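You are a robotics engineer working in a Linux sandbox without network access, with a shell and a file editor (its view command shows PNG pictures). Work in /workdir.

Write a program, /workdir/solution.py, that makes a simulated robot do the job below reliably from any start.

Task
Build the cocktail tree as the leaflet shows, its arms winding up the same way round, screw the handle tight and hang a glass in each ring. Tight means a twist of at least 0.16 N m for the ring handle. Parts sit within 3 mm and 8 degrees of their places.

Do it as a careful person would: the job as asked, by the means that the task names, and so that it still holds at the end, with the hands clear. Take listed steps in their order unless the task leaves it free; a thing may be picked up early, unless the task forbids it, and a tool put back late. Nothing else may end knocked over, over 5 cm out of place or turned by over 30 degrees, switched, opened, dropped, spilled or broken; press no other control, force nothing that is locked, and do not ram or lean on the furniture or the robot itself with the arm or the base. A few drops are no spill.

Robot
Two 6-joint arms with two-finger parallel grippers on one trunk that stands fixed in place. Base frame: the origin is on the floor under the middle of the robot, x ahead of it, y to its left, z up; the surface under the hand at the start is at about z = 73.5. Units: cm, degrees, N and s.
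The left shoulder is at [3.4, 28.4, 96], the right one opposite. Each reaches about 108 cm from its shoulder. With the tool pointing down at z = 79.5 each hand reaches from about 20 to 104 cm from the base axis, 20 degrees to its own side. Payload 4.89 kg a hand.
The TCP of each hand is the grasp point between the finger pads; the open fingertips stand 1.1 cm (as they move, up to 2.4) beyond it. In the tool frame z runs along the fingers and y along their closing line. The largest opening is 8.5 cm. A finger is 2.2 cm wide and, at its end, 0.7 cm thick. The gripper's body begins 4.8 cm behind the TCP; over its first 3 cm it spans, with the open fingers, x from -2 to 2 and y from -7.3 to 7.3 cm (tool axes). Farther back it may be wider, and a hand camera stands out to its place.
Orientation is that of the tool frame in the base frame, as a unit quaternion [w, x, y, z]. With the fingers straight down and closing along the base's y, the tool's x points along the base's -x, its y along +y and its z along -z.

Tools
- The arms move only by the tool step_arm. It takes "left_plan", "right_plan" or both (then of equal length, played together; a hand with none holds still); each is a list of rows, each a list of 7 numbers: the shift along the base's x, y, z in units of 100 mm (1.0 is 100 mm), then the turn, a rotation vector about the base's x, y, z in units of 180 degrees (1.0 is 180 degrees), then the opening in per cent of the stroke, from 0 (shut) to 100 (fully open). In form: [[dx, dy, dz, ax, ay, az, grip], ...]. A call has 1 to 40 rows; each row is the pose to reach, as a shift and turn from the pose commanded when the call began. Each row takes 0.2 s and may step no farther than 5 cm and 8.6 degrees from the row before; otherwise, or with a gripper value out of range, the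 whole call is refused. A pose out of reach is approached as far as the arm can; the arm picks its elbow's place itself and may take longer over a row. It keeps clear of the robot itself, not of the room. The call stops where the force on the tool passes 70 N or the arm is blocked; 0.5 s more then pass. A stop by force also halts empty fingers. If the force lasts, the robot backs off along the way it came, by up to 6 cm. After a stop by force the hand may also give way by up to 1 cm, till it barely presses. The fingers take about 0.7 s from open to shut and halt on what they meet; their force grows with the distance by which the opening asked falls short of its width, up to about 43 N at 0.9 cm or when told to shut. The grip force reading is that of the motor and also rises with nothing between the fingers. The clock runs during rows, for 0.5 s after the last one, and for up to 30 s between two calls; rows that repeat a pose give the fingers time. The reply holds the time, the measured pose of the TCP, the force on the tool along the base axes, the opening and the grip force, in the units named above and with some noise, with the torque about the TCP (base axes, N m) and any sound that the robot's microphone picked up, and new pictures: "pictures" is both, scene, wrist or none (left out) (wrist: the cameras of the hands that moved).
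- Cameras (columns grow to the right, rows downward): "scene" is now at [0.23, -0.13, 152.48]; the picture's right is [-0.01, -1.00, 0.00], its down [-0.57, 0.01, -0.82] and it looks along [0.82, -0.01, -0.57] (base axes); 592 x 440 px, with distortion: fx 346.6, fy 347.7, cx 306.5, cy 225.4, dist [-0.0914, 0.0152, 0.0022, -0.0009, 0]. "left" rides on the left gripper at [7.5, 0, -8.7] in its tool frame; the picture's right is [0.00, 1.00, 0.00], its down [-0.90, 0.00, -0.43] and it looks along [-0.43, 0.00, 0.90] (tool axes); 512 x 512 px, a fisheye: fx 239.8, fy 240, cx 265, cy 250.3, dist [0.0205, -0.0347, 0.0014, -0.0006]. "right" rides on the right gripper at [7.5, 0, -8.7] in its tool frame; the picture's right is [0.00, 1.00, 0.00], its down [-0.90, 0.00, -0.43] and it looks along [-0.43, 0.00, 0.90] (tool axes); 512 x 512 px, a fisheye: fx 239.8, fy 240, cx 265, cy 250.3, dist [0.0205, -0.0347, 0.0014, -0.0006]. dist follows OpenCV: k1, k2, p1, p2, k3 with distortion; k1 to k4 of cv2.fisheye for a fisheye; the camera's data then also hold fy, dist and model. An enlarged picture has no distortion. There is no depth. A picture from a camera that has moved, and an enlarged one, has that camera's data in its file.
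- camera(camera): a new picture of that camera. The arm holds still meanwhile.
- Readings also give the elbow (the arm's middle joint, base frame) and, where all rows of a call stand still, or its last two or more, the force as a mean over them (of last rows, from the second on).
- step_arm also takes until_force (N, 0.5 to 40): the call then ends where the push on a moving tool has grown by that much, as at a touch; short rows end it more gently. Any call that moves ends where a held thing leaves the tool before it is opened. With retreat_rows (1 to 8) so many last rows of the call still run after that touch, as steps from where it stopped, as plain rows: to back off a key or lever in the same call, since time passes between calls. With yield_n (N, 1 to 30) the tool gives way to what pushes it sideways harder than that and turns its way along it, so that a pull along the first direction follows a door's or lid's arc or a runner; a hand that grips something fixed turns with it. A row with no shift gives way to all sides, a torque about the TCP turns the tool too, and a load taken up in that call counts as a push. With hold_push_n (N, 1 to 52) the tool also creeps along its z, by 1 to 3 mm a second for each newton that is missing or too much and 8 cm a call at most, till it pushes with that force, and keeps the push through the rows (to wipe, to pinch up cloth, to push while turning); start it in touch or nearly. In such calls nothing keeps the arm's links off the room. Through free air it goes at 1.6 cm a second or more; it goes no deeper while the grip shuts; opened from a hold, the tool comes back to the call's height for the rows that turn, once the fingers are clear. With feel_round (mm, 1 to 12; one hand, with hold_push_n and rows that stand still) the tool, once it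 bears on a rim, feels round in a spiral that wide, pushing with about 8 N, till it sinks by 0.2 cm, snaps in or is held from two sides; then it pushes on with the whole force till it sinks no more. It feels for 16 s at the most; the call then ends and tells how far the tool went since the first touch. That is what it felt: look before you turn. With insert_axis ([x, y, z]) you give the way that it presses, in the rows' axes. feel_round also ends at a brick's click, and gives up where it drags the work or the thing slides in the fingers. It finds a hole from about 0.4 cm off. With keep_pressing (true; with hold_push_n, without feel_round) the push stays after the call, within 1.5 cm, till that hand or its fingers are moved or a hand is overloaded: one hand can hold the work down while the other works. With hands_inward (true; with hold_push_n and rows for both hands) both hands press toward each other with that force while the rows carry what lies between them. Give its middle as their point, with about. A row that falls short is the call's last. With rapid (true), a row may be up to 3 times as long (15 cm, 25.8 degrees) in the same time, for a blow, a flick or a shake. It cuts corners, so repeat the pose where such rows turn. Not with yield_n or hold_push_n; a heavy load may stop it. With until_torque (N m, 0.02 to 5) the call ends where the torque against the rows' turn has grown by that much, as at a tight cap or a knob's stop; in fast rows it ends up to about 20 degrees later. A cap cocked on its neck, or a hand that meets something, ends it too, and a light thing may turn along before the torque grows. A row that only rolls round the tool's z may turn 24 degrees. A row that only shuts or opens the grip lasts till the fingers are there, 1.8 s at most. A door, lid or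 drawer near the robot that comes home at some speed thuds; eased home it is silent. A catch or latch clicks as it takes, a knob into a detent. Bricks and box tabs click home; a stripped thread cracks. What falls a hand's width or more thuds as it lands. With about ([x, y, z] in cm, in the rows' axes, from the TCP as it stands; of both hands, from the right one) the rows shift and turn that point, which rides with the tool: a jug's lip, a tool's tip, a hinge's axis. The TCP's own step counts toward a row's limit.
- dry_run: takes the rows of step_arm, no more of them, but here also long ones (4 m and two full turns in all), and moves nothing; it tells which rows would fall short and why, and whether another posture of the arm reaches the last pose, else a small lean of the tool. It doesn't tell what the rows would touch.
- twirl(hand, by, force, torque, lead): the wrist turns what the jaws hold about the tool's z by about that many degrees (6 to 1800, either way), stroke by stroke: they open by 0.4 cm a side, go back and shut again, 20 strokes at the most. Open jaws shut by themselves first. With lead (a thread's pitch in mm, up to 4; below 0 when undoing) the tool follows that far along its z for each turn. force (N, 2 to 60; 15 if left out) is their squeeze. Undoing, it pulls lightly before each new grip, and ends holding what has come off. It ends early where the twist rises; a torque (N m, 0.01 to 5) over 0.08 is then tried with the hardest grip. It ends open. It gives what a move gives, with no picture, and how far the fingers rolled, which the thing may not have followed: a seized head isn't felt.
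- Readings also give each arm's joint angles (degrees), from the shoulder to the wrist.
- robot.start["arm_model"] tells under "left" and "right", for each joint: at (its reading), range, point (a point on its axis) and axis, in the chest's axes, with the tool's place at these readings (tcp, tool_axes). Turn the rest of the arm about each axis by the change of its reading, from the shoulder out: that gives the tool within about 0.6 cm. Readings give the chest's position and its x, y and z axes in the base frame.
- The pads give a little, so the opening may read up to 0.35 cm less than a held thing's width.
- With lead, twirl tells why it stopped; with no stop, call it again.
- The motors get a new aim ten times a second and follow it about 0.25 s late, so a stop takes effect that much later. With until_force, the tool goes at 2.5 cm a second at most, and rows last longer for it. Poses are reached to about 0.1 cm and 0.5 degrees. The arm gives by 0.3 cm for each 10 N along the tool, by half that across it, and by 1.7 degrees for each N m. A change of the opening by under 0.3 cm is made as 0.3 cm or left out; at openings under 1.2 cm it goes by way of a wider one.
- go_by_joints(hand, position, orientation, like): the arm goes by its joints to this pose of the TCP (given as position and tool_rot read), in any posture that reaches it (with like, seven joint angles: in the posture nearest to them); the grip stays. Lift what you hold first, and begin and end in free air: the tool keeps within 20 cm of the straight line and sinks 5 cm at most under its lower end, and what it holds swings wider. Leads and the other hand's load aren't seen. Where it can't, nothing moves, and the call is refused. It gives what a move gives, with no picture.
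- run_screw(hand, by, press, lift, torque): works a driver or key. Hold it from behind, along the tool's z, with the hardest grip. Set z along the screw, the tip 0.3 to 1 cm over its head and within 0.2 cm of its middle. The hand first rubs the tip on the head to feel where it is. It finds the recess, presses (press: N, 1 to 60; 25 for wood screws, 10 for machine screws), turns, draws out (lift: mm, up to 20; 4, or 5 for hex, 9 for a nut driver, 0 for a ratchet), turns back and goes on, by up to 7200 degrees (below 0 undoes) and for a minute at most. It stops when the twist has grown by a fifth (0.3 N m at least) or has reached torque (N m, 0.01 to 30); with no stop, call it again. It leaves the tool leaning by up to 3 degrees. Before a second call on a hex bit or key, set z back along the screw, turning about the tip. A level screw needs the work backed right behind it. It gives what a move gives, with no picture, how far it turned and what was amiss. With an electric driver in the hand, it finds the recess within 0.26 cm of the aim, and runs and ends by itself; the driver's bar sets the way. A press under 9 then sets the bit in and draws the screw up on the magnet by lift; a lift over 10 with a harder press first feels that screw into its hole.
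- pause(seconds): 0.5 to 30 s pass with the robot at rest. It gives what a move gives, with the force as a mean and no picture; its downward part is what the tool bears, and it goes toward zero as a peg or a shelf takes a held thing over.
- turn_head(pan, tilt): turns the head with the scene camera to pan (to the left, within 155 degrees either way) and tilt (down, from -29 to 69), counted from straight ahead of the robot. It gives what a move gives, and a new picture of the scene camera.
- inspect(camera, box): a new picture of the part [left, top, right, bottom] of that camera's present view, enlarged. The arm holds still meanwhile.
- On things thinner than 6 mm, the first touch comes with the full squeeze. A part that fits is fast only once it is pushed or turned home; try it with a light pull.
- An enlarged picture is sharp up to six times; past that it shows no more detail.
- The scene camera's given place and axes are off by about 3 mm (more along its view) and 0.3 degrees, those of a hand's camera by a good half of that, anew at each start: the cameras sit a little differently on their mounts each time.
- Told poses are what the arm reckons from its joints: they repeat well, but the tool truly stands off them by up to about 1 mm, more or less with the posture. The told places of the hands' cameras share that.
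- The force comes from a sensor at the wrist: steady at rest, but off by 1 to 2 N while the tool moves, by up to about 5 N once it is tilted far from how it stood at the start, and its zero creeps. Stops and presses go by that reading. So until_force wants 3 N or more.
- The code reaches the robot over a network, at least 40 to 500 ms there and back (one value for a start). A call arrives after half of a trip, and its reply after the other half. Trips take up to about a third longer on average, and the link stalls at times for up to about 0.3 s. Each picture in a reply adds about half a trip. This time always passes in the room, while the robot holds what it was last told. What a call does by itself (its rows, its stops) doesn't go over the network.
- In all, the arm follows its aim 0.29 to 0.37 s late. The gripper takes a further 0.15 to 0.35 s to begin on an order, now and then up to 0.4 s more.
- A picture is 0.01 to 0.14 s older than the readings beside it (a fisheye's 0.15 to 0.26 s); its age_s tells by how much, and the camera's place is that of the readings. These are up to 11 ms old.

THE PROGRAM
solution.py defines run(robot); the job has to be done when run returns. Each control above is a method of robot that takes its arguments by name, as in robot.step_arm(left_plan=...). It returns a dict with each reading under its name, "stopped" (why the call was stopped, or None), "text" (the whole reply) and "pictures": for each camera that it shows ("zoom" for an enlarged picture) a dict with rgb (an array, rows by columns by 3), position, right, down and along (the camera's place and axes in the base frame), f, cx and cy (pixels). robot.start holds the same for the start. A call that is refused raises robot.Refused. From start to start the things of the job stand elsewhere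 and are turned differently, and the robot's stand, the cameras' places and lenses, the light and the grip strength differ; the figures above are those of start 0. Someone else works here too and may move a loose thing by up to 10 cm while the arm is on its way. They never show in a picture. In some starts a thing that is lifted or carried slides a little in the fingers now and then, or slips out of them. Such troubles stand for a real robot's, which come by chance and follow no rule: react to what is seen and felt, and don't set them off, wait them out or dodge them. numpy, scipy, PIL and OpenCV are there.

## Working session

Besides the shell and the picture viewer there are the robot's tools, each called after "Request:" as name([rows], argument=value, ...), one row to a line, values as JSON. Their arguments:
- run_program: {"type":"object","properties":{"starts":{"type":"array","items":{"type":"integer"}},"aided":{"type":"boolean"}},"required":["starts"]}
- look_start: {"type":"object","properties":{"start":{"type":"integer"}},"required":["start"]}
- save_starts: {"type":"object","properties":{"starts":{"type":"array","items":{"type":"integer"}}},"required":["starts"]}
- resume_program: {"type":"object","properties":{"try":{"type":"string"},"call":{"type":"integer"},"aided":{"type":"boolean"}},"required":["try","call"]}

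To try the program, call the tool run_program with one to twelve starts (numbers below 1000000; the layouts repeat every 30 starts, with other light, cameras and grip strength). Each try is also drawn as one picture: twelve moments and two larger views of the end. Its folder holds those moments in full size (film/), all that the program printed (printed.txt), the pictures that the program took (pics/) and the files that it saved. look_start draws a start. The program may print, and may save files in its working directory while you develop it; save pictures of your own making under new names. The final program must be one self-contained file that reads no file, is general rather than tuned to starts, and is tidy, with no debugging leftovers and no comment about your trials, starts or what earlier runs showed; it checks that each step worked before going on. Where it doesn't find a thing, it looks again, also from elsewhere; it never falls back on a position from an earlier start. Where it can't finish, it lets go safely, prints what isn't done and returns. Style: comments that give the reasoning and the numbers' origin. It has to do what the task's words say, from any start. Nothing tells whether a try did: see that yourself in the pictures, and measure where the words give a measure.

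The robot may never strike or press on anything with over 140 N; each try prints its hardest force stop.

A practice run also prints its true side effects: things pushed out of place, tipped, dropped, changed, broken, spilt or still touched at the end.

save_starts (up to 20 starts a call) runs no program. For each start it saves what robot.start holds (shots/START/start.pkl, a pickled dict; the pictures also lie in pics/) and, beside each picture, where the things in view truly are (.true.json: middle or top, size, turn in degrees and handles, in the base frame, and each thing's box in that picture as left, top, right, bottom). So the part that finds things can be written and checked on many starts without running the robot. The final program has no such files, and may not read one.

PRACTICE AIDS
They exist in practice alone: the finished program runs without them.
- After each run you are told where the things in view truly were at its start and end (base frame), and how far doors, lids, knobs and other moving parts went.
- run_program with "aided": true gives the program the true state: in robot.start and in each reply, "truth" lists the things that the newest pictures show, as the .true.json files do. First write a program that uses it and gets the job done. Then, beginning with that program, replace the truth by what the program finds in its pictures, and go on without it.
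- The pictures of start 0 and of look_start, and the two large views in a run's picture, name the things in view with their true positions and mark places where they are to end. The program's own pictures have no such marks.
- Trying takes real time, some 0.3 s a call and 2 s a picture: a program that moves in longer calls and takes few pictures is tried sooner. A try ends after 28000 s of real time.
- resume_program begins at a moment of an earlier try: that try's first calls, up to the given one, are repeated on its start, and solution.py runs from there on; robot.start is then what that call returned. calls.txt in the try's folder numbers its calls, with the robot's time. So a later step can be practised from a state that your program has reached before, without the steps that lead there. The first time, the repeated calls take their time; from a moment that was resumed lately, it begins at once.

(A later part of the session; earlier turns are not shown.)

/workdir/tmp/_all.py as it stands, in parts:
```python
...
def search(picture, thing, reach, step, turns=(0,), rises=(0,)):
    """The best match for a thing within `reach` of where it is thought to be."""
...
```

```bash
cd /workdir && sed -n '/STEP 16/,$p' runs/028_start39/printed.txt | cut -c1-210 | head -60; echo ......; sed -n '/STEP 16/,$p' runs/028_start44/printed.txt | cut -c1-210 | head -45
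```

```text
STEP 16 start_handle   [call 249, clock 528, real 813]
  c251 r [ 48.   -56.   103.99   0.     0.  ] n30  e[0.01 0.02 0.  ] F[-0.8  0.4 -0.3] T[-0.04 -0.11  0.  ] w5.81/0 
  c254 STOCK 2.3s kept 6 (min 0.49) new: 
      TAKE left ring handle [69.77 43.71 74.37] -> ring handle [83.65 10.49 99.32] lean 0 yaw 90->66 gap 3.0
  c255 l [69.77 43.71 85.64 90.4   0.  ] n16  e[ 0.   -0.04 -0.03] F[-0.1  0.3  1.1] T[-0.06  0.    0.  ] w4.88/0 
  c256 SEE ring handle [69.81 43.38 74.37] yaw 89.8 tilt 0.0 score 0.70 moved [ 0.04 -0.33  0.  ] -0.6 truth-err 
  c257 l [69.81 43.38 83.64 89.77  0.  ] n1  e[-0.01 -0.06 -0.03] F[0.  0.3 1.2] T[-0.05  0.01  0.02] w4.88/0 
  c258 l [69.81 43.38 77.29 89.77  0.  ] n8 {'until_force': 4.0} e[ 0.02 -0.03  0.03] F[-0.4  0.3  1.4] T[-0.04 -0.06  0.01] w4.88/0 
  c259 l [69.81 43.38 77.29 89.77  0.  ] n2  e[ 0.03 -0.03  0.04] F[0.6 0.2 1.3] T[-0.03  0.03  0.  ] w2.61/24 
  c260 l [69.81 43.38 85.64 89.77  0.  ] n11  e[-0.04 -0.03  0.03] F[-0.3 -0.1 -0.9] T[ 0.   -0.04 -0.01] w2.61/23 
  c261 l [ 81.24  12.05 103.93 147.11  -0.08] n22  e[-0.05  0.03 -0.03] F[-0.3  0.4 -0.5] T[-0.07 -0.03 -0.01] w2.61/24 
  c262 SEE ring handle [ 81.1   12.01 101.  ] yaw 148.1 tilt 0.4 score 0.85 moved [-0.05 -0.07  0.06] 0.5 truth-err 
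      LOAD ring handle shift [ 0.01  0.11 -0.07] turn [-0.   -0.    0.05] held [ 81.1   11.99 101.01] err 
  c263 SEE post [83.54 10.48 74.37] yaw -180.0 tilt 0.0 score 0.67 moved [-0.1  -0.01  0.  ] -0.0 truth-err 
  c264 l [ 83.62  10.57 103.86 147.11  -0.08] n4  e[-0.02 -0.07  0.04] F[-0.9 -0.1  0.3] T[-0.02 -0.12 -0.01] w2.61/24 
  c265 l [ 83.62  10.57 102.41 147.11  -0.08] n2 {'until_force': 5} e[ 0.02 -0.01  0.91] F[ 0.7 -1.6 -0.9] T[-0.07 -0.01 -0.01] w2.61/24 stopped in row 2 (left hand): FORCE;  on the row's line, as far along as 
  c266 l [ 83.62  10.57 102.41 147.11  -0.08] n2 {'until_force': 5} e[ 0.03 -0.04  0.78] F[-0.8  0.3 -0.1] T[-0.01 -0.03 -0.04] w2.61/24 stopped in row 2 (left hand): FORCE;  on the row's line, as far along as 
  c267 l [ 83.65  10.53 102.99 147.26   0.06] n1  e[-0.03  0.    0.37] F[ 0.4 -2.4  4.1] T[-0.11 -0.01  0.  ] w2.61/24 
  c268 SCREW -135 -> [ 83.56  10.43 103.11  12.06   0.33] F[-0.7  1.  -0.4] T[ 0.    0.04 -0.01] 
  c269 SCREW -135 -> [  83.56   10.55  103.19 -122.77    0.1 ] F[ 0.   1.  -0.5] T[-0.12 -0.03  0.01] 
  c270 l [  83.56   10.55  103.54 -122.77    0.1 ] n1  e[ 0.   -0.01 -0.02] F[-0.4  0.3 -0.4] T[-0.06 -0.05  0.  ] w2.61/24 
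  c272 l [ 83.62  10.57 103.86 147.11  -0.08] n42  e[-0.    0.02 -0.07] F[ 0.1  0.3 -0.1] T[-0.06  0.01  0.01] w2.61/24 
  c273 l [ 81.19  12.14 103.86 147.11  -0.08] n8  e[-0.09  0.08 -0.  ] F[-0.3 -0.1  0.2] T[ 0.02 -0.05  0.01] w2.61/24 
  c274 SEE ring handle [ 81.06  12.1  100.94] yaw 146.2 tilt 0.1 score 0.83 moved [ 0.04 -0.04 -0.03] -0.8 truth-err 
      LOAD ring handle shift [0.05 0.01 0.03] turn [-0.    0.    0.89] held [ 81.06  12.1  100.93] err 
  c275 SEE post [83.55 10.37 74.37] yaw -180.0 tilt 0.0 score 0.63 moved [ 0.01 -0.12  0.  ] -0.0 truth-err 
  c276 l [ 83.6   10.49 103.9  147.11  -0.08] n4  e[-0.07 -0.02  0.  ] F[-1.   0.3 -0.2] T[-0.04 -0.14  0.  ] w2.61/24 
  c277 l [ 83.6   10.49 102.45 147.11  -0.08] n2 {'until_force': 5} e[ 0.04 -0.03  0.39] F[-0.7  0.3 -1.1] T[-0.05 -0.05  0.01] w2.61/24 stopped in row 2 (left hand): FORCE;  on the row's line, as far along as 
  c278 l [ 83.64  10.46 102.64 147.37  -0.08] n1  e[0.01 0.02 0.19] F[-0.5 -2.3  2.6] T[ 0.06 -0.12  0.02] w2.61/24 
  c279 SCREW -135 -> [ 83.6   10.37 102.83  12.17  -0.16] F[-3.1  3.8  4.4] T[-0.13 -0.03  0.04] 
  c280 SCREW -135 -> [  83.51   10.47  102.8  -122.62   -0.29] F[3.4 1.6 4. ] T[-0.04 -0.04  0.05] 
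  c281 l [  83.51   10.47  103.15 -122.62   -0.29] n1  e[-0.04 -0.03 -0.34] F[ 4.   0.5 -2.5] T[-0.13 -0.17  0.02] w2.61/24 
  c283 l [ 83.6   10.49 103.9  147.11  -0.08] n42  e[-0.13  0.04  0.83] F[-1.   0.2 22.5] T[-0.01  0.24 -0.06] w0.73/24 
  c284 l [ 81.16  12.06 103.9  147.11  -0.08] n8  e[ 0.31 -0.09  0.94] F[ 6.9 -1.6 38.6] T[-0.26 -0.05 -0.04] w0.79/23 
  c285 SEE ring handle [ 82.    11.64 102.42] yaw 143.9 tilt 1.2 score 0.52 moved [ 0.53 -0.17  0.5 ] -2.5 truth-err 
      LOAD ring handle shift [ 0.53 -0.1  -0.49] turn [-0.05 -0.01  2.37] held [ 81.95  11.62 102.42] err 
  c286 SEE post [84.19 10.85 74.37] yaw -180.0 tilt 0.0 score 0.21 moved [ 0.64  0.48 -0.  ] 0.0 truth-err 
setback: the post is not where it was
  c287 l [ 81.16  12.06 103.9  147.11  -0.08] n2  e[ 0.16 -0.04  0.94] F[10.2 -1.6 52.9] T[-0.63 -0.25 -0.02] w0.79/24 
the ring handle has slipped out of the fingers
  c288 l [ 81.16  12.06 103.9  147.11  -0.08] n2  e[-0.16  0.25 -1.91] F[ 7.7  1.9 22.9] T[ 0.34 -0.38  0.04] w6.73/10 
  c289 l [ 81.32  11.75 114.24 147.11  -0.08] n5  e[-0.22 -0.22 -1.22] F[-0.2  0.2  0.4] T[-0.03 -0.03 -0.01] w4.85/0 
  c290 l [ 48.    56.   103.99  -0.     0.  ] n25  e[ 0.01  0.01 -0.07] F[-0.1  0.1  1. ] T[-0.03 -0.02  0.  ] w4.85/0 
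  c291 SEE tree [83.61 10.54 74.37] yaw 177.0 score 0.77 was [83.55 10.37 74.37] -180.0 7.0s
  c295 l [ 71.23  30.33 112.37  -0.    15.  ] n11  e[-0.03 -0.   -0.04] F[-0.7 -0.1  0. ] T[ 0.   -0.08  0.  ] w4.85/0 
  c302 l [ 48.    56.   103.99  -0.     0.  ] n11  e[-0.06  0.04 -0.02] F[-0.2 -0.1  1.3] T[ 0.02 -0.02  0.  ] w4.85/0 
  c303 r [ 71.23 -13.67 112.37  -0.    15.  ] n14  e[-0.02  0.03 -0.03] F[-1.1  0.4  0.6] T[-0.06 -0.11 -0.01] w5.81/0 
  c310 r [ 48.   -56.   103.99   0.     0.  ] n14  e[-0.03  0.    0.04] F[-0.5  0.5  0.2] T[-0.06 -0.07  0.  ] w5.81/0 
not seen: ring handle
  c310 STOCK 49.8s kept 5 (min 0.50) new: 
  c314 l [ 71.23  30.33 112.37  -0.    15.  ] n11  e[ 0.02 -0.01  0.06] F[-1.  -0.7  0.2] T[ 0.1  -0.12  0.02] w4.85/0 
  c321 l [ 48.    56.   103.99  -0.     0.  ] n11  e[-0.01 -0.03 -0.01] F[ 0.2 -0.2  1.2] T[0.03 0.02 0.  ] w4.85/0 
  c322 r [ 71.23 -13.67 112.37  -0.    15.  ] n14  e[ 0.03  0.01 -0.02] F[-1.2  0.4  0.8] T[-0.06 -0.14 -0.02] w5.81/0 
  c329 r [ 48.   -56.   103.99   0.     0.  ] n14  e[-0.05 -0.04  0.  ] F[-0.3  0.6 -0.2] T[-0.07 -0.05  0.01] w5.81/0 
not seen: ring handle
  c329 STOCK 57.8s kept 5 (min 0.49) new: 
setback: there is no ring handle that a hand can bring to its place
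  c330 SEE tree [83.6  10.54 74.37] yaw 177.2 score 0.77 was [83.55 10.37 74.37] 177.0 18.9s
  c334 l [ 71.23  30.33 112.37  -0.    15.  ] n11  e[ 0.06 -0.   -0.03] F[-1.1 -0.6  0.5] T[ 0.07 -0.12  0.02] w4.85/0 
  c341 l [ 48.    56.   103.99  -0.     0.  ] n11  e[ 0.   -0.01  0.02] F[-0.1 -0.3  0.9] T[ 0.03 -0.01  0.  ] w4.85/0 
......
STEP 16 start_handle   [call 250, clock 513, real 787]
  c251 r [ 47.98 -56.01 104.01   0.     0.  ] n22  e[-0.01  0.05 -0.04] F[ 0.2 -0.3  0.4] T[0.03 0.04 0.01] w5.88/0 
  c254 STOCK 2.7s kept 6 (min 0.57) new: 
      TAKE left ring handle [69.97 43.73 74.39] -> ring handle [83.57 10.83 99.34] lean 0 yaw 90->66 gap 3.0
  c255 l [69.97 43.73 85.66 90.2   0.  ] n16  e[ 0.04 -0.01 -0.01] F[ 0.3  0.  -0.6] T[-0.02  0.04  0.  ] w4.88/0 
  c256 SEE ring handle [69.91 43.5  74.39] yaw 89.2 tilt 0.0 score 0.77 moved [-0.06 -0.24  0.  ] -1.0 truth-err 
  c257 l [69.91 43.5  83.66 89.22  0.  ] n1  e[0.02 0.   0.03] F[-0.3 -0.1 -0.6] T[ 0.   -0.04  0.  ] w4.88/0 
  c258 l [69.91 43.5  77.31 89.22  0.  ] n8 {'until_force': 4.0} e[0.08 0.03 0.01] F[-0.3 -0.1 -0.3] T[ 0.01 -0.05  0.01] w4.88/0 
  c259 l [69.91 43.5  77.31 89.22  0.  ] n2  e[-0.    0.01 -0.03] F[-2.6  2.3 -0.6] T[0.05 0.07 0.  ] w2.60/26 
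  c260 l [69.91 43.5  85.66 89.22  0.  ] n11  e[ 0.01 -0.01 -0.04] F[ 0.4 -0.1 -2.2] T[ 0.    0.06 -0.03] w2.60/25 
  c261 l [ 81.12  12.4  103.88 147.34   0.16] n22  e[-0.02 -0.02 -0.01] F[ 0.2  0.6 -2.3] T[-0.09  0.03  0.  ] w2.60/26 
  c262 SEE ring handle [ 81.33  12.35 101.01] yaw 148.2 tilt 0.2 score 0.84 moved [ 0.2  -0.01  0.04] 0.8 truth-err 
      LOAD ring handle shift [ 0.19 -0.11 -0.04] turn [ 0.  -0.  -0.8] held [ 81.34  12.35 101.02] err 
  c263 SEE post [83.65 10.74 74.39] yaw -179.7 tilt 0.0 score 0.76 moved [ 0.08 -0.08 -0.  ] -0.0 truth-err 
  c264 l [ 83.42  10.76 103.84 147.34   0.16] n4  e[-0.02 -0.05 -0.08] F[ 0.  -0.4 -2.2] T[0.03 0.   0.01] w2.60/26 
  c265 l [ 83.42  10.76 102.39 147.34   0.16] n2 {'until_force': 5} e[ 0.03 -0.07  0.48] F[-0.1 -0.6 -0.7] T[-0.02 -0.03 -0.01] w2.60/26 stopped in row 2 (left hand): FORCE;  on the row's line, as far along as 
  c266 l [ 83.45  10.69 102.67 147.37  -0.14] n1  e[0.   0.   0.19] F[ 0.8 -3.3  3.1] T[-0.01  0.05  0.01] w2.60/26 
  c267 SCREW -135 -> [ 83.72  10.83 102.84  12.52  -0.04] F[-4.2 -2.7  3.9] T[0.01 0.17 0.04] 
  c268 SCREW -135 -> [  83.65   10.62  102.8  -122.36    0.25] F[-2.3  3.1  0.5] T[0.03 0.19 0.03] 
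  c269 l [  83.65   10.62  103.15 -122.36    0.25] n1  e[ 0.03 -0.07 -0.34] F[-1.6  2.5 -4.7] T[0.02 0.02 0.  ] w2.60/26 
  c271 l [ 83.42  10.76 103.84 147.34   0.16] n42  e[0.01 0.03 0.93] F[ 2.6  1.9 -2.5] T[ 0.05 -0.05 -0.05] w0.72/25 
  c272 l [ 80.98  12.33 103.84 147.34   0.16] n8  e[0.06 0.03 1.22] F[ 6.2  1.  20.3] T[ 0.17  0.28 -0.01] w0.72/26 
  c273 SEE ring handle [ 82.04  11.79 101.51] yaw 151.0 tilt 1.0 score 0.54 moved [ 0.76 -0.55 -0.7 ] 2.7 truth-err 
      LOAD ring handle shift [0.92 0.06 0.75] turn [-0.   -0.01 -2.86] held [ 82.02  11.8  101.46] err 
  c274 SEE post [83.46 10.15 74.39] yaw -179.7 tilt 0.0 score 0.30 moved [-0.19 -0.59  0.  ] -0.0 truth-err 
setback: the post is not where it was
  c275 l [ 80.98  12.33 103.84 147.34   0.16] n2  e[0.11 0.04 1.11] F[ 8.2  0.5 39.5] T[0.32 0.16 0.02] w0.75/26 
the ring handle has slipped out of the fingers
  c276 l [ 80.98  12.33 103.84 147.34   0.16] n2  e[-0.29 -0.15 -2.81] F[-0.4 -0.4 -0.5] T[ 0.05 -0.05  0.01] w4.75/0 
  c277 l [ 81.28  12.3  114.19 147.34   0.16] n5  e[-0.05  0.04  0.07] F[ 0.2 -0.4 -0.5] T[0.05 0.03 0.  ] w4.75/0 
  c278 l [ 47.98  55.99 104.01  -0.     0.  ] n25  e[ 0.02 -0.01  0.07] F[ 0.4  0.3 -0.3] T[-0.05  0.05  0.01] w4.75/0 
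  c279 SEE tree [83.57 11.23 74.39] yaw 147.8 score 0.50 was [83.65 10.74 74.39] -179.7 6.4s
  c283 l [ 71.18  30.58 112.39  -0.    15.  ] n11  e[ 0.02 -0.01  0.03] F[ 0.7 -0.2 -1.4] T[0.03 0.06 0.01] w4.75/0 
  c290 l [ 47.98  55.99 104.01  -0.     0.  ] n11  e[ 0.05 -0.01  0.06] F[ 0.4 -0.2 -0.8] T[0.01 0.06 0.  ] w4.75/0 
  c291 r [ 71.18 -13.42 112.39  -0.    15.  ] n14  e[ 0.08  0.06 -0.07] F[ 1.3 -0.3 -0.7] T[0.04 0.15 0.03] w5.88/0 
  c298 r [ 47.98 -56.01 104.01   0.     0.  ] n14  e[-0.08  0.02  0.  ] F[ 0.5  0.1 -0.3] T[-0.02  0.08  0.01] w5.88/0 
not seen: ring handle
  c298 STOCK 47.5s kept 5 (min 0.57) new: 
  c302 l [ 71.18  30.58 112.39  -0.    15.  ] n11  e[0.02 0.03 0.06] F[ 0.9  0.  -1.3] T[0.01 0.11 0.  ] w4.75/0 
  c309 l [ 47.98  55.99 104.01  -0.     0.  ] n11  e[-0.04 -0.06  0.02] F[ 0.3 -0.1 -0.4] T[0.   0.05 0.  ] w4.75/0 
  c310 r [ 71.18 -13.42 112.39  -0.    15.  ] n14  e[-0.04 -0.05  0.02] F[ 0.4 -0.6 -0.2] T[0.09 0.04 0.04] w5.88/0 
  c317 r [ 47.98 -56.01 104.01   0.     0.  ] n14  e[-0.08 -0.01  0.03] F[ 0.4 -0.1 -0.4] T[0.   0.06 0.01] w5.88/0 
not seen: ring handle
  c317 STOCK 55.9s kept 5 (min 0.57) new: 
setback: there is no ring handle that a hand can bring to its place
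```

```bash
cd /workdir && for r in 025_start35 025_start36 028_start37 028_start38 028_start40 028_start41 028_start42 028_start43; do echo == $r; sed -n '/STEP 16/,/STEP 17/p' runs/$r/printed.txt | grep -A8 -B2 "until_force': 5" | cut -c1-190 | tail -14; done
```

```text
== 025_start35
  c281 l [ 83.16  10.87 103.7  147.14   1.86] n1  e[-0.04  0.03 -0.04] F[-0.9  0.4 -1.1] T[-0.07 -0.13 -0.02] w2.60/32 
  c282 l [ 80.85  12.36 103.7  147.14   1.86] n9  e[-0.01  0.05 -0.02] F[-0.7  0.3 -0.8] T[-0.05 -0.1   0.02] w2.60/32 
  c283 SEE ring handle [ 80.84  12.25 100.95] yaw 145.6 tilt 1.9 score 0.70 moved [ 0.02 -0.02 -0.  ] -0.5 truth-err 
      LOAD ring handle shift [0.02 0.01 0.  ] turn [0.02 2.   0.46] held [ 80.84  12.25 100.95] err 
  c284 SEE post [83.3  10.62 74.38] yaw -179.1 tilt 0.0 score 0.71 moved [ 0.03 -0.02  0.  ] -0.0 truth-err 
  c285 l [ 83.5   10.65 103.71 147.14   3.86] n4  e[-0.03 -0.    0.01] F[-0.8  0.4 -1.2] T[-0.05 -0.07 -0.01] w2.60/32 
  c286 l [ 83.5   10.65 102.26 147.14   3.86] n2 {'until_force': 5} e[-0.   -0.03  0.51] F[-0.8  0.9  0.4] T[-0.13 -0.05  0.01] w2.60/32 stopped in row 2 (left hand): FORCE;  on the row's li
  c287 l [ 83.5   10.62 102.57 147.23   3.7 ] n1  e[0.  0.  0.2] F[ 1.1 -2.1  3.7] T[-0.11  0.02  0.02] w2.60/32 
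  c288 SCREW -135 -> [ 83.42  10.51 102.75  12.53   3.94] F[-2.5  3.7  3.5] T[ 0.01 -0.05  0.05] 
  c289 SCREW -135 -> [  83.46   10.68  102.7  -122.45    3.75] F[3.2 0.4 0.6] T[0.03 0.01 0.05] 
  c290 l [  83.46   10.68  103.05 -122.45    3.75] n1  e[-0.01  0.02 -0.34] F[ 2.4 -0.3 -4.6] T[ 0.   -0.08  0.03] w2.60/32 
  c291 l [  83.46   10.68  102.85 -122.45    3.75] n1  e[-0.02 -0.04 -0.13] F[  0.5   2.4 -10.2] T[-0.14 -0.26  0.03] w2.60/32 
  c292 l [  83.46   10.68  102.85 -122.45    3.75] n2  e[-0.13  0.04  0.33] F[-0.8  0.4 -0.4] T[-0.06 -0.09  0.01] w6.76/0 
STEP 17 tighten_handle   [call 292, clock 653, real 967]
== 025_start36
  c263 SEE post [83.38 10.64 74.37] yaw 179.5 tilt 0.0 score 0.70 moved [-0.08  0.02  0.  ] -0.0 truth-err 
  c264 l [ 83.48  10.67 103.72 147.17   0.  ] n4  e[-0.06 -0.04 -0.04] F[-0.7  0.5 -1.3] T[-0.07 -0.09  0.  ] w2.58/32 
  c265 l [ 83.48  10.67 102.27 147.17   0.  ] n2 {'until_force': 5} e[ 0.03 -0.05  1.22] F[-0.2  0.7 -0.4] T[-0.07  0.    0.  ] w2.58/32 stopped in row 2 (left hand): FORCE;  on the row's li
  c266 l [ 83.48  10.67 102.27 147.17   0.  ] n2 {'until_force': 5} e[ 0.07 -0.08  0.59] F[ 1.6 -1.6 -1.8] T[ 0.01 -0.06  0.02] w2.58/32 stopped in row 2 (left hand): FORCE;  on the row's li
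  c267 l [ 83.55  10.59 102.66 147.12  -0.06] n1  e[-0.05  0.05  0.21] F[ 2.2 -2.2  2.1] T[-0.04 -0.1   0.02] w2.58/32 
  c268 SCREW -135 -> [ 83.34  10.63 102.84  12.52   0.13] F[-0.5  2.7  2.5] T[ 0.01 -0.02  0.06] 
  c269 SCREW -135 -> [  83.41   10.78  102.82 -122.36    0.12] F[ 3.8 -0.5  2. ] T[0.06 0.04 0.05] 
  c270 l [  83.41   10.78  103.17 -122.36    0.12] n1  e[ 0.03 -0.03 -0.35] F[ 2.9 -0.4 -5.5] T[-0.17 -0.26  0.04] w2.58/32 
  c271 l [  83.41   10.78  102.97 -122.36    0.12] n1  e[ 0.06 -0.03 -0.16] F[ 2.8 -0.4 -6.3] T[-0.06 -0.26  0.04] w2.58/32 
  c272 l [  83.41   10.78  102.97 -122.36    0.12] n2  e[-0.15  0.03  0.41] F[-0.2  0.3 -0.4] T[-0.04 -0.01  0.01] w6.84/0 
STEP 17 tighten_handle   [call 272, clock 640, real 910]
== 028_start37
  c303 SEE post [83.61 10.76 74.39] yaw 179.8 tilt 0.0 score 0.76 moved [ 0.02 -0.06  0.  ] -0.0 truth-err 
  c304 l [ 83.44  10.73 103.91 147.32   0.24] n4  e[-0.06  0.04 -0.03] F[-0.1  0.1 -1.3] T[-0.05  0.    0.  ] w2.60/42 
  c305 l [ 83.44  10.73 102.46 147.32   0.24] n2 {'until_force': 5} e[ 0.09 -0.06  0.44] F[-0.5  1.  -1.9] T[-0.14 -0.03  0.03] w2.60/42 stopped in row 2 (left hand): FORCE;  on the row's li
  c306 l [ 83.53  10.67 102.7  147.59  -0.03] n1  e[-0.03  0.03  0.2 ] F[ 2.9 -1.9  1.4] T[-0.09  0.01  0.03] w2.60/42 
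  c307 SCREW -135 -> [ 83.66  10.75 102.86  12.4   -0.14] F[-3.2 -1.6  0.8] T[-0.07  0.03  0.04] 
  c308 SCREW -135 -> [  83.59   10.65  102.8  -122.36    0.35] F[-2.9  2.3  1. ] T[0.04 0.06 0.06] 
  c309 l [  83.59   10.65  103.15 -122.36    0.35] n1  e[ 0.   -0.03 -0.35] F[-2.5  1.7 -5.1] T[0.02 0.16 0.01] w2.60/42 
  c310 l [  83.59   10.65  102.95 -122.36    0.35] n1  e[ 0.02 -0.02 -0.14] F[-2.5  1.8 -7. ] T[0.19 0.11 0.03] w2.60/42 
  c311 l [  83.59   10.65  102.95 -122.36    0.35] n2  e[ 0.08 -0.08  0.35] F[0.3 0.3 0. ] T[-0.06  0.04  0.  ] w6.84/0 
STEP 17 skip_tighten   [call 311, clock 625, real 1016]
== 028_start38
  c263 SEE post [83.64 10.7  74.3 ] yaw -179.9 tilt 0.0 score 0.71 moved [ 0.04 -0.02  0.  ] -0.0 truth-err 
  c264 l [ 83.67  10.74 103.73 147.26  -0.  ] n4  e[-0.06 -0.08  0.03] F[-0.9 -0.3 -2.1] T[ 0.02 -0.12 -0.01] w2.58/26 
  c265 l [ 83.67  10.74 102.28 147.26  -0.  ] n2 {'until_force': 5} e[ 0.09 -0.09  0.5 ] F[-0.6 -3.   0. ] T[-0.01 -0.1   0.01] w2.58/26 stopped in row 2 (left hand): FORCE;  on the row's li
  c266 l [ 83.76  10.65 102.58 147.26  -0.14] n1  e[0.  0.  0.2] F[-0.1 -3.   1.1] T[ 0.01 -0.03  0.01] w2.58/26 
  c267 SCREW -135 -> [ 83.75  10.68 102.75  12.06   0.2 ] F[ 3.9 -1.1  3.5] T[ 0.04 -0.09  0.02] 
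  c268 SCREW -135 -> [  83.7    10.61  102.69 -122.77   -0.25] F[ 2.  -3.8  2.4] T[-0.08 -0.11  0.02] 
  c269 l [  83.7    10.61  103.04 -122.77   -0.25] n1  e[ 0.02  0.01 -0.34] F[ 1.7 -2.5 -5.1] T[-0.06 -0.19  0.01] w2.58/26 
  c270 l [  83.7    10.61  102.84 -122.77   -0.25] n1  e[-0.03  0.03 -0.13] F[ 1.4 -2.4 -6.6] T[-0.09 -0.18  0.03] w2.58/25 
  c271 l [  83.7    10.61  102.84 -122.77   -0.25] n2  e[-0.02  0.07  0.38] F[-0.3 -0.5 -1. ] T[ 0.05 -0.02 -0.01] w6.84/0 
STEP 17 skip_tighten   [call 271, clock 595, real 939]
== 028_start40
  c263 SEE post [83.63 10.79 74.44] yaw 178.0 tilt 0.0 score 0.66 moved [-0.04  0.2  -0.  ] -0.0 truth-err 
  c264 l [ 83.76  10.77 103.99 147.2    0.16] n4  e[-0.04  0.03 -0.  ] F[-0.7  0.  -1.8] T[-0.01 -0.06 -0.01] w2.58/28 
  c265 l [ 83.76  10.77 102.54 147.2    0.16] n2 {'until_force': 5} e[ 0.02 -0.09  0.4 ] F[ 0.1 -1.  -2.1] T[ 0.02 -0.09  0.  ] w2.58/29 stopped in row 2 (left hand): FORCE;  on the row's li
  c266 l [ 83.78  10.68 102.74 147.12   0.08] n1  e[0.   0.01 0.19] F[ 0.1 -3.   0.7] T[-0.01  0.    0.  ] w2.58/29 
  c267 SCREW -135 -> [ 83.65  10.76 102.89  12.06   0.42] F[ 4.5 -0.2  1.5] T[-0.02 -0.02  0.02] 
  c268 SCREW -135 -> [  83.74   10.79  102.83 -123.03    0.26] F[ 0.9 -4.3  0.9] T[0.03 0.03 0.03] 
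  c269 l [  83.74   10.79  103.18 -123.03    0.26] n1  e[ 0.02  0.01 -0.35] F[ 0.5 -3.  -5. ] T[-0.06 -0.09 -0.01] w2.58/29 
  c270 l [  83.74   10.79  102.98 -123.03    0.26] n1  e[ 0.02  0.02 -0.14] F[ 0.9 -3.1 -7.1] T[-0.1  -0.1  -0.03] w2.58/29 
  c271 l [  83.74   10.79  102.98 -123.03    0.26] n2  e[-0.07  0.03  0.41] F[-0.2  0.3 -0.8] T[-0.03 -0.02 -0.02] w6.80/0 
STEP 17 skip_tighten   [call 271, clock 606, real 970]
== 028_start41
  c276 SEE post [83.49 10.68 74.47] yaw 179.2 tilt 0.0 score 0.64 moved [ 0.17 -0.05  0.  ] -0.0 truth-err 
  c277 l [ 83.38  10.67 103.9  147.23   0.08] n4  e[ 0.01 -0.    0.01] F[-0.4 -0.2 -0.2] T[ 0.03 -0.05 -0.01] w2.61/26 
  c278 l [ 83.38  10.67 102.45 147.23   0.08] n2 {'until_force': 5} e[-0.01 -0.04  1.12] F[-0.1 -0.1 -0.9] T[ 0.01 -0.03 -0.01] w2.61/26 stopped in row 2 (left hand): FORCE;  on the row's li
  c279 l [ 83.38  10.67 102.45 147.23   0.08] n2 {'until_force': 5} e[ 0.05 -0.07  0.56] F[ 0.3 -2.1 -2.2] T[ 0.   -0.07 -0.01] w2.61/26 stopped in row 2 (left hand): FORCE;  on the row's li
  c280 l [ 83.43  10.6  102.81 146.9   -0.1 ] n1  e[0.   0.   0.19] F[-0.4 -3.2  1.1] T[-0.17 -0.01 -0.01] w2.61/26 
  c281 SCREW -135 -> [ 83.67  10.72 103.    12.17  -0.16] F[ 0.4 -3.8  0.8] T[0.01 0.04 0.02] 
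  c282 SCREW -135 -> [  83.48   10.53  102.94 -122.61    0.3 ] F[-3.3 -2.4  0.8] T[0.05 0.09 0.03] 
  c283 l [  83.48   10.53  103.29 -122.61    0.3 ] n1  e[ 0.05 -0.02 -0.34] F[-2.1 -1.  -7. ] T[0.01 0.07 0.01] w2.61/26 
  c284 l [  83.48   10.53  103.09 -122.61    0.3 ] n1  e[ 0.04  0.03 -0.13] F[ -1.6  -1.  -10.5] T[0.05 0.13 0.01] w2.61/26 
  c285 l [  83.48   10.53  103.09 -122.61    0.3 ] n2  e[-0.01  0.01  0.35] F[ 0.1 -0.2  0.9] T[0.02 0.03 0.  ] w6.75/0 
STEP 17 skip_tighten   [call 285, clock 590, real 939]
== 028_start42
  c269 SEE post [83.64 10.93 74.42] yaw 179.6 tilt 0.0 score 0.76 moved [0.05 0.05 0.  ] -0.0 truth-err 
  c270 l [ 83.48  10.87 103.92 147.38   0.01] n4  e[-0.01 -0.04  0.02] F[-1.   0.9 -0.2] T[-0.13 -0.15 -0.01] w2.60/31 
  c271 l [ 83.48  10.87 102.47 147.38   0.01] n2 {'until_force': 5} e[ 0.06 -0.06  0.44] F[-0.8  0.8 -0.9] T[-0.11 -0.17  0.  ] w2.60/32 stopped in row 2 (left hand): FORCE;  on the row's li
  c272 l [ 83.54  10.81 102.71 147.73  -0.03] n1  e[-0.03  0.03  0.21] F[ 2.1 -1.5  1.8] T[-0.11 -0.11  0.  ] w2.60/32 
  c273 SCREW -135 -> [ 83.68  11.02 102.9   12.86  -0.05] F[ 0.4 -3.4  1.4] T[-0.17 -0.05  0.04] 
  c274 SCREW -135 -> [  83.69   10.8   102.86 -122.2     0.39] F[-4.1  3.3  1.4] T[-0.12  0.04  0.03] 
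  c275 l [  83.69   10.8   103.21 -122.2     0.39] n1  e[-0.02 -0.03 -0.35] F[-3.4  2.5 -3.8] T[-0.08  0.06 -0.01] w2.60/32 
  c276 l [  83.69   10.8   103.01 -122.2     0.39] n1  e[-0.03  0.02 -0.14] F[-3.3  1.7 -6.7] T[-0.01  0.12  0.01] w2.60/32 
  c277 l [  83.69   10.8   103.01 -122.2     0.39] n2  e[ 0.1  -0.07  0.39] F[-0.5  1.   0.8] T[-0.14 -0.08 -0.01] w6.84/0 
STEP 17 skip_tighten   [call 277, clock 690, real 1045]
== 028_start43
  c284 l [ 83.47  10.58 103.97 147.04   0.16] n42  e[0.04 0.01 0.04] F[-0.4  0.3 -1.9] T[-0.04 -0.07  0.  ] w2.60/33 
  c285 l [ 81.04  12.16 103.97 147.04   0.16] n8  e[-0.05 -0.05 -0.01] F[ 0.2  0.4 -1.3] T[-0.05  0.03 -0.01] w2.60/33 
  c286 SEE ring handle [ 80.85  12.06 101.  ] yaw 146.7 tilt 0.4 score 0.83 moved [ 0.05  0.   -0.02] -0.5 truth-err 
      LOAD ring handle shift [ 0.05 -0.03  0.04] turn [ 0.   -0.    0.39] held [ 80.86  12.05 100.98] err 
  c287 SEE post [83.26 10.51 74.43] yaw -179.4 tilt 0.0 score 0.62 moved [-0.01 -0.03 -0.  ] 0.0 truth-err 
  c288 l [ 83.4   10.56 104.01 147.04   0.16] n4  e[ 0.01 -0.03 -0.03] F[-0.4  0.1 -1.8] T[-0.01 -0.07 -0.02] w2.60/33 
  c289 l [ 83.4   10.56 102.56 147.04   0.16] n2 {'until_force': 5} e[ 0.06 -0.1   0.35] F[ 1.1 -2.2 -1.3] T[-0.08 -0.01 -0.01] w2.60/33 stopped in row 2 (left hand): FORCE;  on the row's li
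  c290 l [ 83.46  10.46 102.71 147.01  -0.11] n1  e[-0.03  0.03  0.21] F[ 2.7 -2.6  1.7] T[-0.09  0.06  0.  ] w2.60/33 
  c291 SCREW -135 -> [ 83.23  10.52 102.86  11.82   0.24] F[-0.8  3.  -0.6] T[-0.11  0.04  0.01] 
  c292 SCREW -135 -> [  83.34   10.74  102.84 -123.03    0.31] F[ 3.3 -1.3 -0.6] T[ 0.07 -0.03  0.03] 
  c293 l [  83.34   10.74  103.19 -123.03    0.31] n1  e[-0.01  0.   -0.35] F[ 2.3 -1.3 -6.2] T[ 0.06 -0.17  0.02] w2.60/33 
  c294 l [  83.34   10.74  102.99 -123.03    0.31] n1  e[ 0.06 -0.1  -0.15] F[  1.5  -0.2 -12.5] T[ 0.03 -0.1  -0.02] w2.60/33 
  c295 l [  83.34   10.74  102.99 -123.03    0.31] n2  e[-0.06 -0.02  0.47] F[ 0.6  0.  -1.1] T[ 0.02  0.08 -0.01] w6.80/0 
STEP 17 skip_tighten   [call 295, clock 633, real 1057]
```

```bash
cd /workdir && python3 - <<'E'
import re,glob,collections,numpy as np
S=collections.defaultdict(list)
for f in sorted(glob.glob('runs/02[5-8]*/printed.txt')):
    L=open(f).read().split('\n')
    for i,l in enumerate(L):
        m=re.search(r'LOAD (.*?) shift \[(.*?)\] turn \[(.*?)\]',l)
        if m:
            t=re.search(r'tilt ([\d.]+) score ([\d.]+)',L[i-1])
            S[m[1]].append((*map(float,m[2].split()),*map(float,m[3].split()),float(t[1]),float(t[2]),f[5:16]))
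for k,v in S.items():
    a=np.array([x[:8] for x in v]); print(k,len(a)); np.set_printoptions(precision=2,suppress=True,linewidth=200)
    print(' mean',a.mean(0),'\n std ',a.std(0),'\n max ',np.abs(a).max(0),' minscore',a[:,7].min(), 'tilt>1.5:',[(x[6],x[8][-2:]) for x in v if x[6]>1.5])
E
grep -c "until_force': 7" runs/028*/printed.txt
```

```text
long sleeve 12
 mean [ 0.02  0.01 -0.02  0.    0.    0.    0.46  0.88] 
 std  [0.03 0.12 0.02 0.   0.   0.   0.22 0.03] 
 max  [0.07 0.16 0.06 0.   0.   0.   0.9  0.92]  minscore 0.81 tilt>1.5: []
ring arm 63
 mean [-0.01  0.01  0.02 -0.17  0.22  0.23  0.8   0.86] 
 std  [0.12 0.07 0.11 1.25 1.04 1.28 0.9  0.05] 
 max  [0.53 0.15 0.3  5.31 4.31 4.05 4.3  0.95]  minscore 0.68 tilt>1.5: [(1.8, '31'), (2.9, '34'), (4.1, '34'), (3.3, '34'), (3.2, '37'), (4.3, '42'), (2.5, '42')]
short spacer 48
 mean [ 0.01  0.   -0.    0.03  0.12  0.02  0.85  0.83] 
 std  [0.05 0.11 0.05 0.22 0.57 0.15 0.5  0.05] 
 max  [0.15 0.17 0.15 1.15 2.08 0.77 2.3  0.9 ]  minscore 0.7 tilt>1.5: [(1.6, '37'), (1.7, '38'), (2.0, '39'), (1.8, '39'), (1.9, '41'), (2.3, '43')]
top collar 12
 mean [ 0.01 -0.01 -0.02  0.    0.   -0.    0.46  0.82] 
 std  [0.16 0.1  0.04 0.   0.   0.   0.37 0.03] 
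 max  [0.27 0.17 0.09 0.   0.   0.01 1.6  0.85]  minscore 0.73 tilt>1.5: [(1.6, '37')]
ring handle 19
 mean [ 0.11 -0.   -0.02  0.    0.19 -0.31  0.62  0.8 ] 
 std  [0.23 0.08 0.22 0.02 0.56 1.3  0.48 0.1 ] 
 max  [0.92 0.15 0.75 0.07 2.   3.92 1.9  0.9 ]  minscore 0.52 tilt>1.5: [(1.9, '35')]
glass 45
 mean [-0.01 -0.02  0.03  0.    0.    0.    0.42  0.73] 
 std  [0.11 0.09 0.14 0.   0.   0.   0.25 0.05] 
 max  [0.38 0.25 0.62 0.   0.   0.   1.2  0.84]  minscore 0.58 tilt>1.5: []
runs/028_start37/printed.txt:14
runs/028_start38/printed.txt:12
runs/028_start39/printed.txt:12
runs/028_start40/printed.txt:12
runs/028_start41/printed.txt:12
runs/028_start42/printed.txt:14
runs/028_start43/printed.txt:12
runs/028_start44/printed.txt:12
```

```bash
cd /workdir && grep -n -E "setback|slipped|STEP|STOCK.*new: .|SOUND" runs/028_start43/printed.txt | cut -c1-170 | head -60
```

```text
1:STEP 1 get_bearings   [call 0, clock 0, real 0]
4:  c7 STOCK 14.2s kept 0 (min 1.00) new: sle(91.1,-4.9,-0|0.73) arm(88.5,37.3,90|0.65) arm(79.5,37.3,90|0.64) arm(91.5,22.3,89|0.62) arm(82.5,22.3,90|0.62) arm(73.4,22.3
5:STEP 2 calibrate left  [call 7, clock 7, real 22]
20:STEP 3 calibrate right  [call 22, clock 54, real 68]
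33:STEP 4 draw_base_near   [call 35, clock 86, real 100]
44:STEP 5 thread long sleeve  [call 46, clock 109, real 133]
62:STEP 6 thread ring arm  [call 64, clock 153, real 209]
80:STEP 7 thread short spacer  [call 84, clock 202, real 287]
98:STEP 8 thread ring arm  [call 102, clock 241, real 347]
116:STEP 9 thread short spacer  [call 122, clock 283, real 424]
125:setback: a finger met something beside the short spacer
128:  c136 STOCK 11.7s kept 11 (min 0.50) new: spa(77.0,-10.6,0|0.66) Fgla(75.8,-19.3,-75|0.55)
145:STEP 10 thread ring arm  [call 152, clock 343, real 526]
163:STEP 11 thread short spacer  [call 172, clock 387, real 594]
181:STEP 12 thread ring arm  [call 189, clock 422, real 650]
199:STEP 13 thread short spacer  [call 208, clock 457, real 705]
217:STEP 14 thread ring arm  [call 225, clock 489, real 767]
235:STEP 15 thread top collar  [call 244, clock 522, real 825]
253:STEP 16 start_handle   [call 261, clock 553, real 871]
287:STEP 17 skip_tighten   [call 295, clock 633, real 1057]
289:STEP 18 hang_glass ring arm  [call 296, clock 640, real 1061]
307:STEP 19 hang_glass ring arm  [call 313, clock 670, real 1103]
326:STEP 20 hang_glass ring arm  [call 331, clock 702, real 1148]
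345:STEP 21 hang_glass ring arm  [call 349, clock 736, real 1195]
364:STEP 22 hang_glass ring arm  [call 367, clock 771, real 1239]
410:STEP 23 clear_hands   [call 415, clock 877, real 1372]
```

```bash
cd /workdir && sed -n '4p;116,135p' runs/028_start43/printed.txt | cut -c1-520; ls runs/028_start43/pics | sed -n 1,200p | tr '\n' ' ' | cut -c1-1500
```

```text
  c7 STOCK 14.2s kept 0 (min 1.00) new: sle(91.1,-4.9,-0|0.73) arm(88.5,37.3,90|0.65) arm(79.5,37.3,90|0.64) arm(91.5,22.3,89|0.62) arm(82.5,22.3,90|0.62) arm(73.4,22.3,90|0.61) han(70.4,43.3,90|0.67) col(91.0,-11.4,-0|0.74) spa(83.5,-10.9,0|0.68) spa(83.5,-4.4,0|0.67) spa(76.5,-10.9,-0|0.66) spa(76.5,-4.4,-0|0.66) gla(91.7,-18.5,0|0.60) gla(91.6,-28.5,-0|0.59) gla(73.0,-23.5,-0|0.59) gla(82.1,-19.0,0|0.59) gla(82.1,-29.1,0|0.58)
STEP 9 thread short spacer  [call 122, clock 283, real 424]
  c123 l [ 48.01  55.98 104.    -0.     0.  ] n17  e[-0.01 -0.03  0.01] F[ 0.5  0.4 -0.3] T[-0.03  0.07 -0.02] w5.44/0 
  c126 STOCK 3.8s kept 13 (min 0.54) new: 
      TAKE right short spacer [ 75.87 -10.7   74.43] -> short spacer [83.27 10.45 89.58] lean -34 yaw 138->162 gap 2.1
  c127 r [ 75.56 -10.42  80.48 138.   -34.  ] n26  e[-0.04 -0.04 -0.01] F[-1.5  1.3  0.4] T[-0.07 -0.14 -0.01] w5.40/0 
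  c128 SEE short spacer [ 76.96 -10.57  74.43] yaw -0.0 tilt 0.0 score 0.75 moved [1.09 0.13 0.  ] -0.0 truth-err 
  c129 r [ 76.65 -10.29  78.48 138.   -34.  ] n1  e[ 0.1  -0.03  0.52] F[-0.3  1.   9.6] T[-0.41 -0.13  0.06] w5.48/1 
  c130 r [ 76.65 -10.29  77.12 138.   -34.  ] n2 {'until_force': 4.0} e[ 0.07 -0.07  1.75] F[-2.1  0.8 -0.4] T[-0.05 -0.28  0.02] w5.40/0 stopped in row 1 (right hand): FORCE;  on the row's line, as far along as the tool got
  c131 r [ 76.72 -10.36  82.23 138.01 -34.43] n2  e[-0.02  0.03  0.04] F[-2.   0.9 -0.1] T[-0.03 -0.24  0.  ] w5.40/0 
setback: a finger met something beside the short spacer
  c132 r [ 48.01 -56.02 104.     0.     0.  ] n26  e[-0.01  0.02  0.03] F[-0.3 -0.1  0.2] T[ 0.07 -0.05 -0.02] w5.40/0 
  c133 SEE tree [83.55 10.45 74.43] yaw 179.4 score 0.86 was [83.27 10.45 74.43] 179.8 2.6s
  c136 STOCK 11.7s kept 11 (min 0.50) new: spa(77.0,-10.6,0|0.66) Fgla(75.8,-19.3,-75|0.55)
  c139 STOCK 9.3s kept 13 (min 0.51) new: 
      TAKE left short spacer [75.86 -4.17 74.43] -> short spacer [83.27 10.45 89.58] lean -34 yaw 246->246 gap 2.3
  c140 l [  75.69   -4.55   80.48 -114.    -34.  ] n25  e[-0.01 -0.04  0.02] F[ 1.6 -0.6  0.5] T[0.05 0.22 0.14] w5.44/0 
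  c141 SEE short spacer [75.67 -4.06 74.43] yaw -0.0 tilt 0.0 score 0.87 moved [-0.2   0.11 -0.  ] -0.0 truth-err 
  c142 l [  75.49   -4.44   78.48 -114.    -34.  ] n1  e[-0.01  0.01 -0.03] F[2.2 0.1 1.4] T[-0.09  0.32  0.18] w5.44/0 
  c143 l [  75.49   -4.44   77.12 -114.    -34.  ] n2 {'until_force': 4.0} e[-0.    0.    0.04] F[ 1.7 -0.2  0.8] T[-0.02  0.26  0.15] w5.44/0 
  c144 l [  75.49   -4.44   77.12 -114.    -34.  ] n2  e[-0.    0.01  0.04] F[1.9 0.  0.7] T[-0.02  0.26  0.16] w3.16/32 
000_left.json 000_left.png 000_right.json 000_right.png 000_scene.json 000_scene.png 004_scene.json 004_scene.png 005_zoom.json 005_zoom.png 006_zoom.json 006_zoom.png 007_zoom.json 007_zoom.png 008_zoom.json 008_zoom.png 011_zoom.json 011_zoom.png 013_zoom.json 013_zoom.png 016_zoom.json 016_zoom.png 018_zoom.json 018_zoom.png 022_zoom.json 022_zoom.png 025_zoom.json 025_zoom.png 031_zoom.json 031_zoom.png 033_zoom.json 033_zoom.png 036_zoom.json 036_zoom.png 040_zoom.json 040_zoom.png 043_zoom.json 043_zoom.png 050_zoom.json 050_zoom.png 064_zoom.json 064_zoom.png 065_zoom.json 065_zoom.png 066_zoom.json 066_zoom.png 069_zoom.json 069_zoom.png 076_zoom.json 076_zoom.png 077_zoom.json 077_zoom.png 086_zoom.json 086_zoom.png 087_zoom.json 087_zoom.png 088_zoom.json 088_zoom.png 091_zoom.json 091_zoom.png 092_zoom.json 092_zoom.png 100_zoom.json 100_zoom.png 101_zoom.json 101_zoom.png 108_zoom.json 108_zoom.png 109_zoom.json 109_zoom.png 110_zoom.json 110_zoom.png 114_zoom.json 114_zoom.png 121_zoom.json 121_zoom.png 122_zoom.json 122_zoom.png 130_zoom.json 130_zoom.png 131_zoom.json 131_zoom.png 132_zoom.json 132_zoom.png 134_zoom.json 134_zoom.png 135_zoom.json 135_zoom.png 143_zoom.json 143_zoom.png 144_zoom.json 144_zoom.png 151_zoom.json 151_zoom.png 152_zoom.json 152_zoom.png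 153_zoom.json 153_zoom.png 155_zoom.json 155_zoom.png 161_zoom.json 161_zoom.png 162_zoom.json 162_zoom.png 163_zoom.json 163_zoom.png 164_zoom.json 164_zoom.png 165_zoom.json 165_zoom.png 167_zoom.
```

```bash
cd /workdir && n=$(grep -n "fingers missed" runs/028_start37/printed.txt | cut -d: -f1); sed -n "$((n-32)),$((n+14))p" runs/028_start37/printed.txt | cut -c1-190
```

```text
  c328 r [73.32 11.39 94.33 -5.92 14.97] n3  e[0.04 0.   0.05] F[-0.1  0.   0.1] T[ 0.01 -0.03  0.01] w7.68/0 
  c329 SEE glass [74.64 11.27 78.45] yaw 0.0 tilt 0.3 score 0.47 moved [-0.42  0.01  0.29] 0.0 truth-err 
STEP 19 hang_glass ring arm  [call 329, clock 662, real 1063]
  c330 r [ 48.   -55.99 104.     0.     0.  ] n20  e[-0.01 -0.02 -0.02] F[ 0.2  0.4 -0.5] T[-0.06  0.03  0.  ] w7.68/0 
  c333 STOCK 2.0s kept 4 (min 0.60) new: 
      TAKE right glass [ 91.07 -17.92  74.39] -> glass [80.95  2.69 80.99] lean 15 yaw 42->60 gap 2.0
  c334 r [ 91.02 -17.96  89.12  42.    15.  ] n20  e[-0.    0.01 -0.03] F[-0.5  0.1  0. ] T[-0.02 -0.07 -0.02] w7.68/0 
  c335 SEE glass [ 90.79 -17.89  74.39] yaw 0.0 tilt 0.0 score 0.80 moved [-0.28  0.03  0.  ] -0.0 truth-err 
  c336 r [ 90.74 -17.93  87.12  42.    15.  ] n1  e[ 0.03 -0.03  0.03] F[-0.5  0.4  0.1] T[-0.06 -0.07 -0.03] w7.68/0 
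  c337 r [ 90.74 -17.93  84.52  42.    15.  ] n4 {'until_force': 4.0} e[-0.02 -0.04  0.01] F[-0.5 -0.2 -0.1] T[ 0.03 -0.08  0.  ] w7.68/0 
  c338 r [ 90.74 -17.93  84.52  42.    15.  ] n2  e[0.03 0.04 0.03] F[-0.2 -0.3  0.4] T[ 0.05 -0.08 -0.01] w5.36/41 
  c339 r [ 90.74 -17.93  89.12  42.    15.  ] n6  e[0.03 0.   0.03] F[-0.5 -0.2 -1.1] T[ 0.04 -0.1  -0.04] w5.36/41 
  c340 r [80.94  2.68 99.7  60.   14.84] n17  e[-0.03  0.01 -0.07] F[-0.7 -0.5 -0.6] T[ 0.07 -0.11 -0.03] w5.36/41 
  c341 SEE glass [80.96  2.8  89.56] yaw 17.6 tilt 0.2 score 0.65 moved [0.02 0.09 0.08] 0.0 truth-err 
      LOAD glass shift [-0.11  0.03 -0.06] turn [-0.  0. -0.] held [80.96  2.8  89.56] err 
  c342 SEE ring [80.6   2.88 87.69] yaw 179.8 tilt 0.0 score 0.61 moved [-0.35  0.19  0.15] -0.0 truth-err 
  c343 r [80.57  2.78 99.76 60.   14.84] n1  e[0.03 0.01 0.05] F[-0.3 -0.2 -0.7] T[ 0.03 -0.06 -0.03] w5.36/41 
  c344 r [80.57  2.78 90.71 60.   14.84] n12 {'until_force': 4.0} e[ 0.03 -0.04  0.19] F[-0.5 -0.6  1.3] T[-0.01 -0.09 -0.02] w5.36/41 stopped in row 12 (right hand): FORCE;  on the row's li
  c345 r [80.6   2.74 90.9  59.74 14.92] n2  e[ 0.02  0.06 -0.03] F[-0.3 -0.1 -0.2] T[ 0.02 -0.05 -0.01] w7.64/0 
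  c346 r [79.84  1.38 97.3  59.74 14.92] n3  e[-0.08  0.04 -0.02] F[-0.3  0.  -0.5] T[ 0.02 -0.05 -0.04] w7.64/0 
  c347 SEE glass [80.54  2.8  80.99] yaw -0.0 tilt 0.5 score 0.66 moved [-0.07 -0.08 -0.15] -0.0 truth-err 
STEP 20 hang_glass ring arm  [call 347, clock 693, real 1103]
  c348 r [ 48.   -55.99 104.     0.     0.  ] n18  e[ 0.01  0.07 -0.01] F[ 0.1  0.  -0.3] T[0.01 0.02 0.  ] w7.64/0 
  c351 STOCK 2.0s kept 3 (min 0.62) new: 
      TAKE right glass [ 81.51 -28.5   74.39] -> glass [90.47  5.74 83.99] lean 45 yaw 300->66 gap 1.5
  c352 r [ 81.19 -27.94  89.09 -60.    45.  ] n19  e[-0.04  0.05  0.04] F[0.  0.  0.4] T[0.01 0.03 0.11] w7.64/0 
  c353 SEE glass [ 81.3  -28.36  74.39] yaw 0.0 tilt 0.0 score 0.68 moved [-0.2   0.14  0.  ] 0.0 truth-err 
  c354 r [ 80.98 -27.8   87.09 -60.    45.  ] n1  e[-0.05  0.   -0.02] F[ 0.3 -0.4  0.4] T[0.05 0.05 0.11] w7.64/0 
  c355 r [ 80.98 -27.8   84.49 -60.    45.  ] n4 {'until_force': 4.0} e[0.04 0.02 0.03] F[0.5 0.  0.3] T[0.01 0.07 0.07] w7.64/0 
  c356 r [ 80.98 -27.8   84.49 -60.    45.  ] n2  e[0.04 0.02 0.02] F[ 0.3 -0.2  0.5] T[0.04 0.06 0.09] w4.56/0 
  c357 r [ 80.98 -27.8   84.49 -60.    45.  ] n2  e[0.04 0.02 0.03] F[ 0.2 -0.1  0.4] T[0.02 0.05 0.1 ] w7.64/0 
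  c358 r [ 78.83 -24.05  89.3  -60.    45.  ] n3  e[ 0.01 -0.07  0.01] F[ 0.2 -0.2  0. ] T[0.   0.02 0.09] w7.64/0 
setback: the fingers missed the glass
  c359 r [ 48.   -55.99 104.     0.     0.  ] n17  e[ 0.03 -0.02  0.  ] F[ 0.3  0.3 -0.1] T[-0.04  0.05 -0.01] w7.64/0 
  c360 SEE tree [83.64 10.95 74.39] yaw 177.3 score 0.76 was [83.61 10.76 74.39] 179.8 7.2s
  c363 STOCK 15.1s kept 2 (min 0.63) new: Fgla(75.3,-27.1,25|0.53)
  c366 STOCK 7.3s kept 3 (min 0.53) new: 
      TAKE right glass [ 81.47 -18.45  74.39] -> glass [90.24  5.44 83.99] lean 45 yaw 60->78 gap 1.7
  c367 r [ 81.15 -19.01  89.09  60.    45.  ] n18  e[-0.   -0.01 -0.03] F[-2.3 -0.3 -0.1] T[ 0.04 -0.26 -0.23] w7.64/0 
  c368 SEE glass [ 81.26 -18.39  74.39] yaw 0.0 tilt 0.0 score 0.72 moved [-0.21  0.07 -0.  ] 0.0 truth-err 
  c369 r [ 80.94 -18.94  87.09  60.    45.  ] n1  e[-0.01 -0.01  0.03] F[-1.9 -0.5  0.2] T[ 0.03 -0.21 -0.19] w7.64/0 
  c370 r [ 80.94 -18.94  84.49  60.    45.  ] n4 {'until_force': 4.0} e[-0.02  0.05 -0.02] F[-2.  -0.2 -0.1] T[ 0.02 -0.22 -0.21] w7.64/0 
  c371 r [ 80.94 -18.94  84.49  60.    45.  ] n2  e[-0.04 -0.05 -0.  ] F[-1.9 -0.4 -0.3] T[ 0.01 -0.21 -0.2 ] w5.24/32 
  c372 r [ 80.94 -18.94  89.09  60.    45.  ] n6  e[-0.01 -0.01  0.02] F[-1.8 -0.1 -1. ] T[ 0.03 -0.22 -0.22] w5.24/32 
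  c373 r [ 90.09   4.75 102.64  78.    44.61] n18  e[-0.02 -0.07  0.02] F[-1.7 -0.8 -1.2] T[ 0.14 -0.21 -0.21] w5.24/32 
  c374 SEE glass [90.31  5.41 92.58] yaw 17.8 tilt 0.8 score 0.72 moved [0.04 0.08 0.02] 0.0 truth-err 
      LOAD glass shift [-0.07 -0.03  0.05] turn [-0. -0. -0.] held [90.31  5.41 92.57] err 
```

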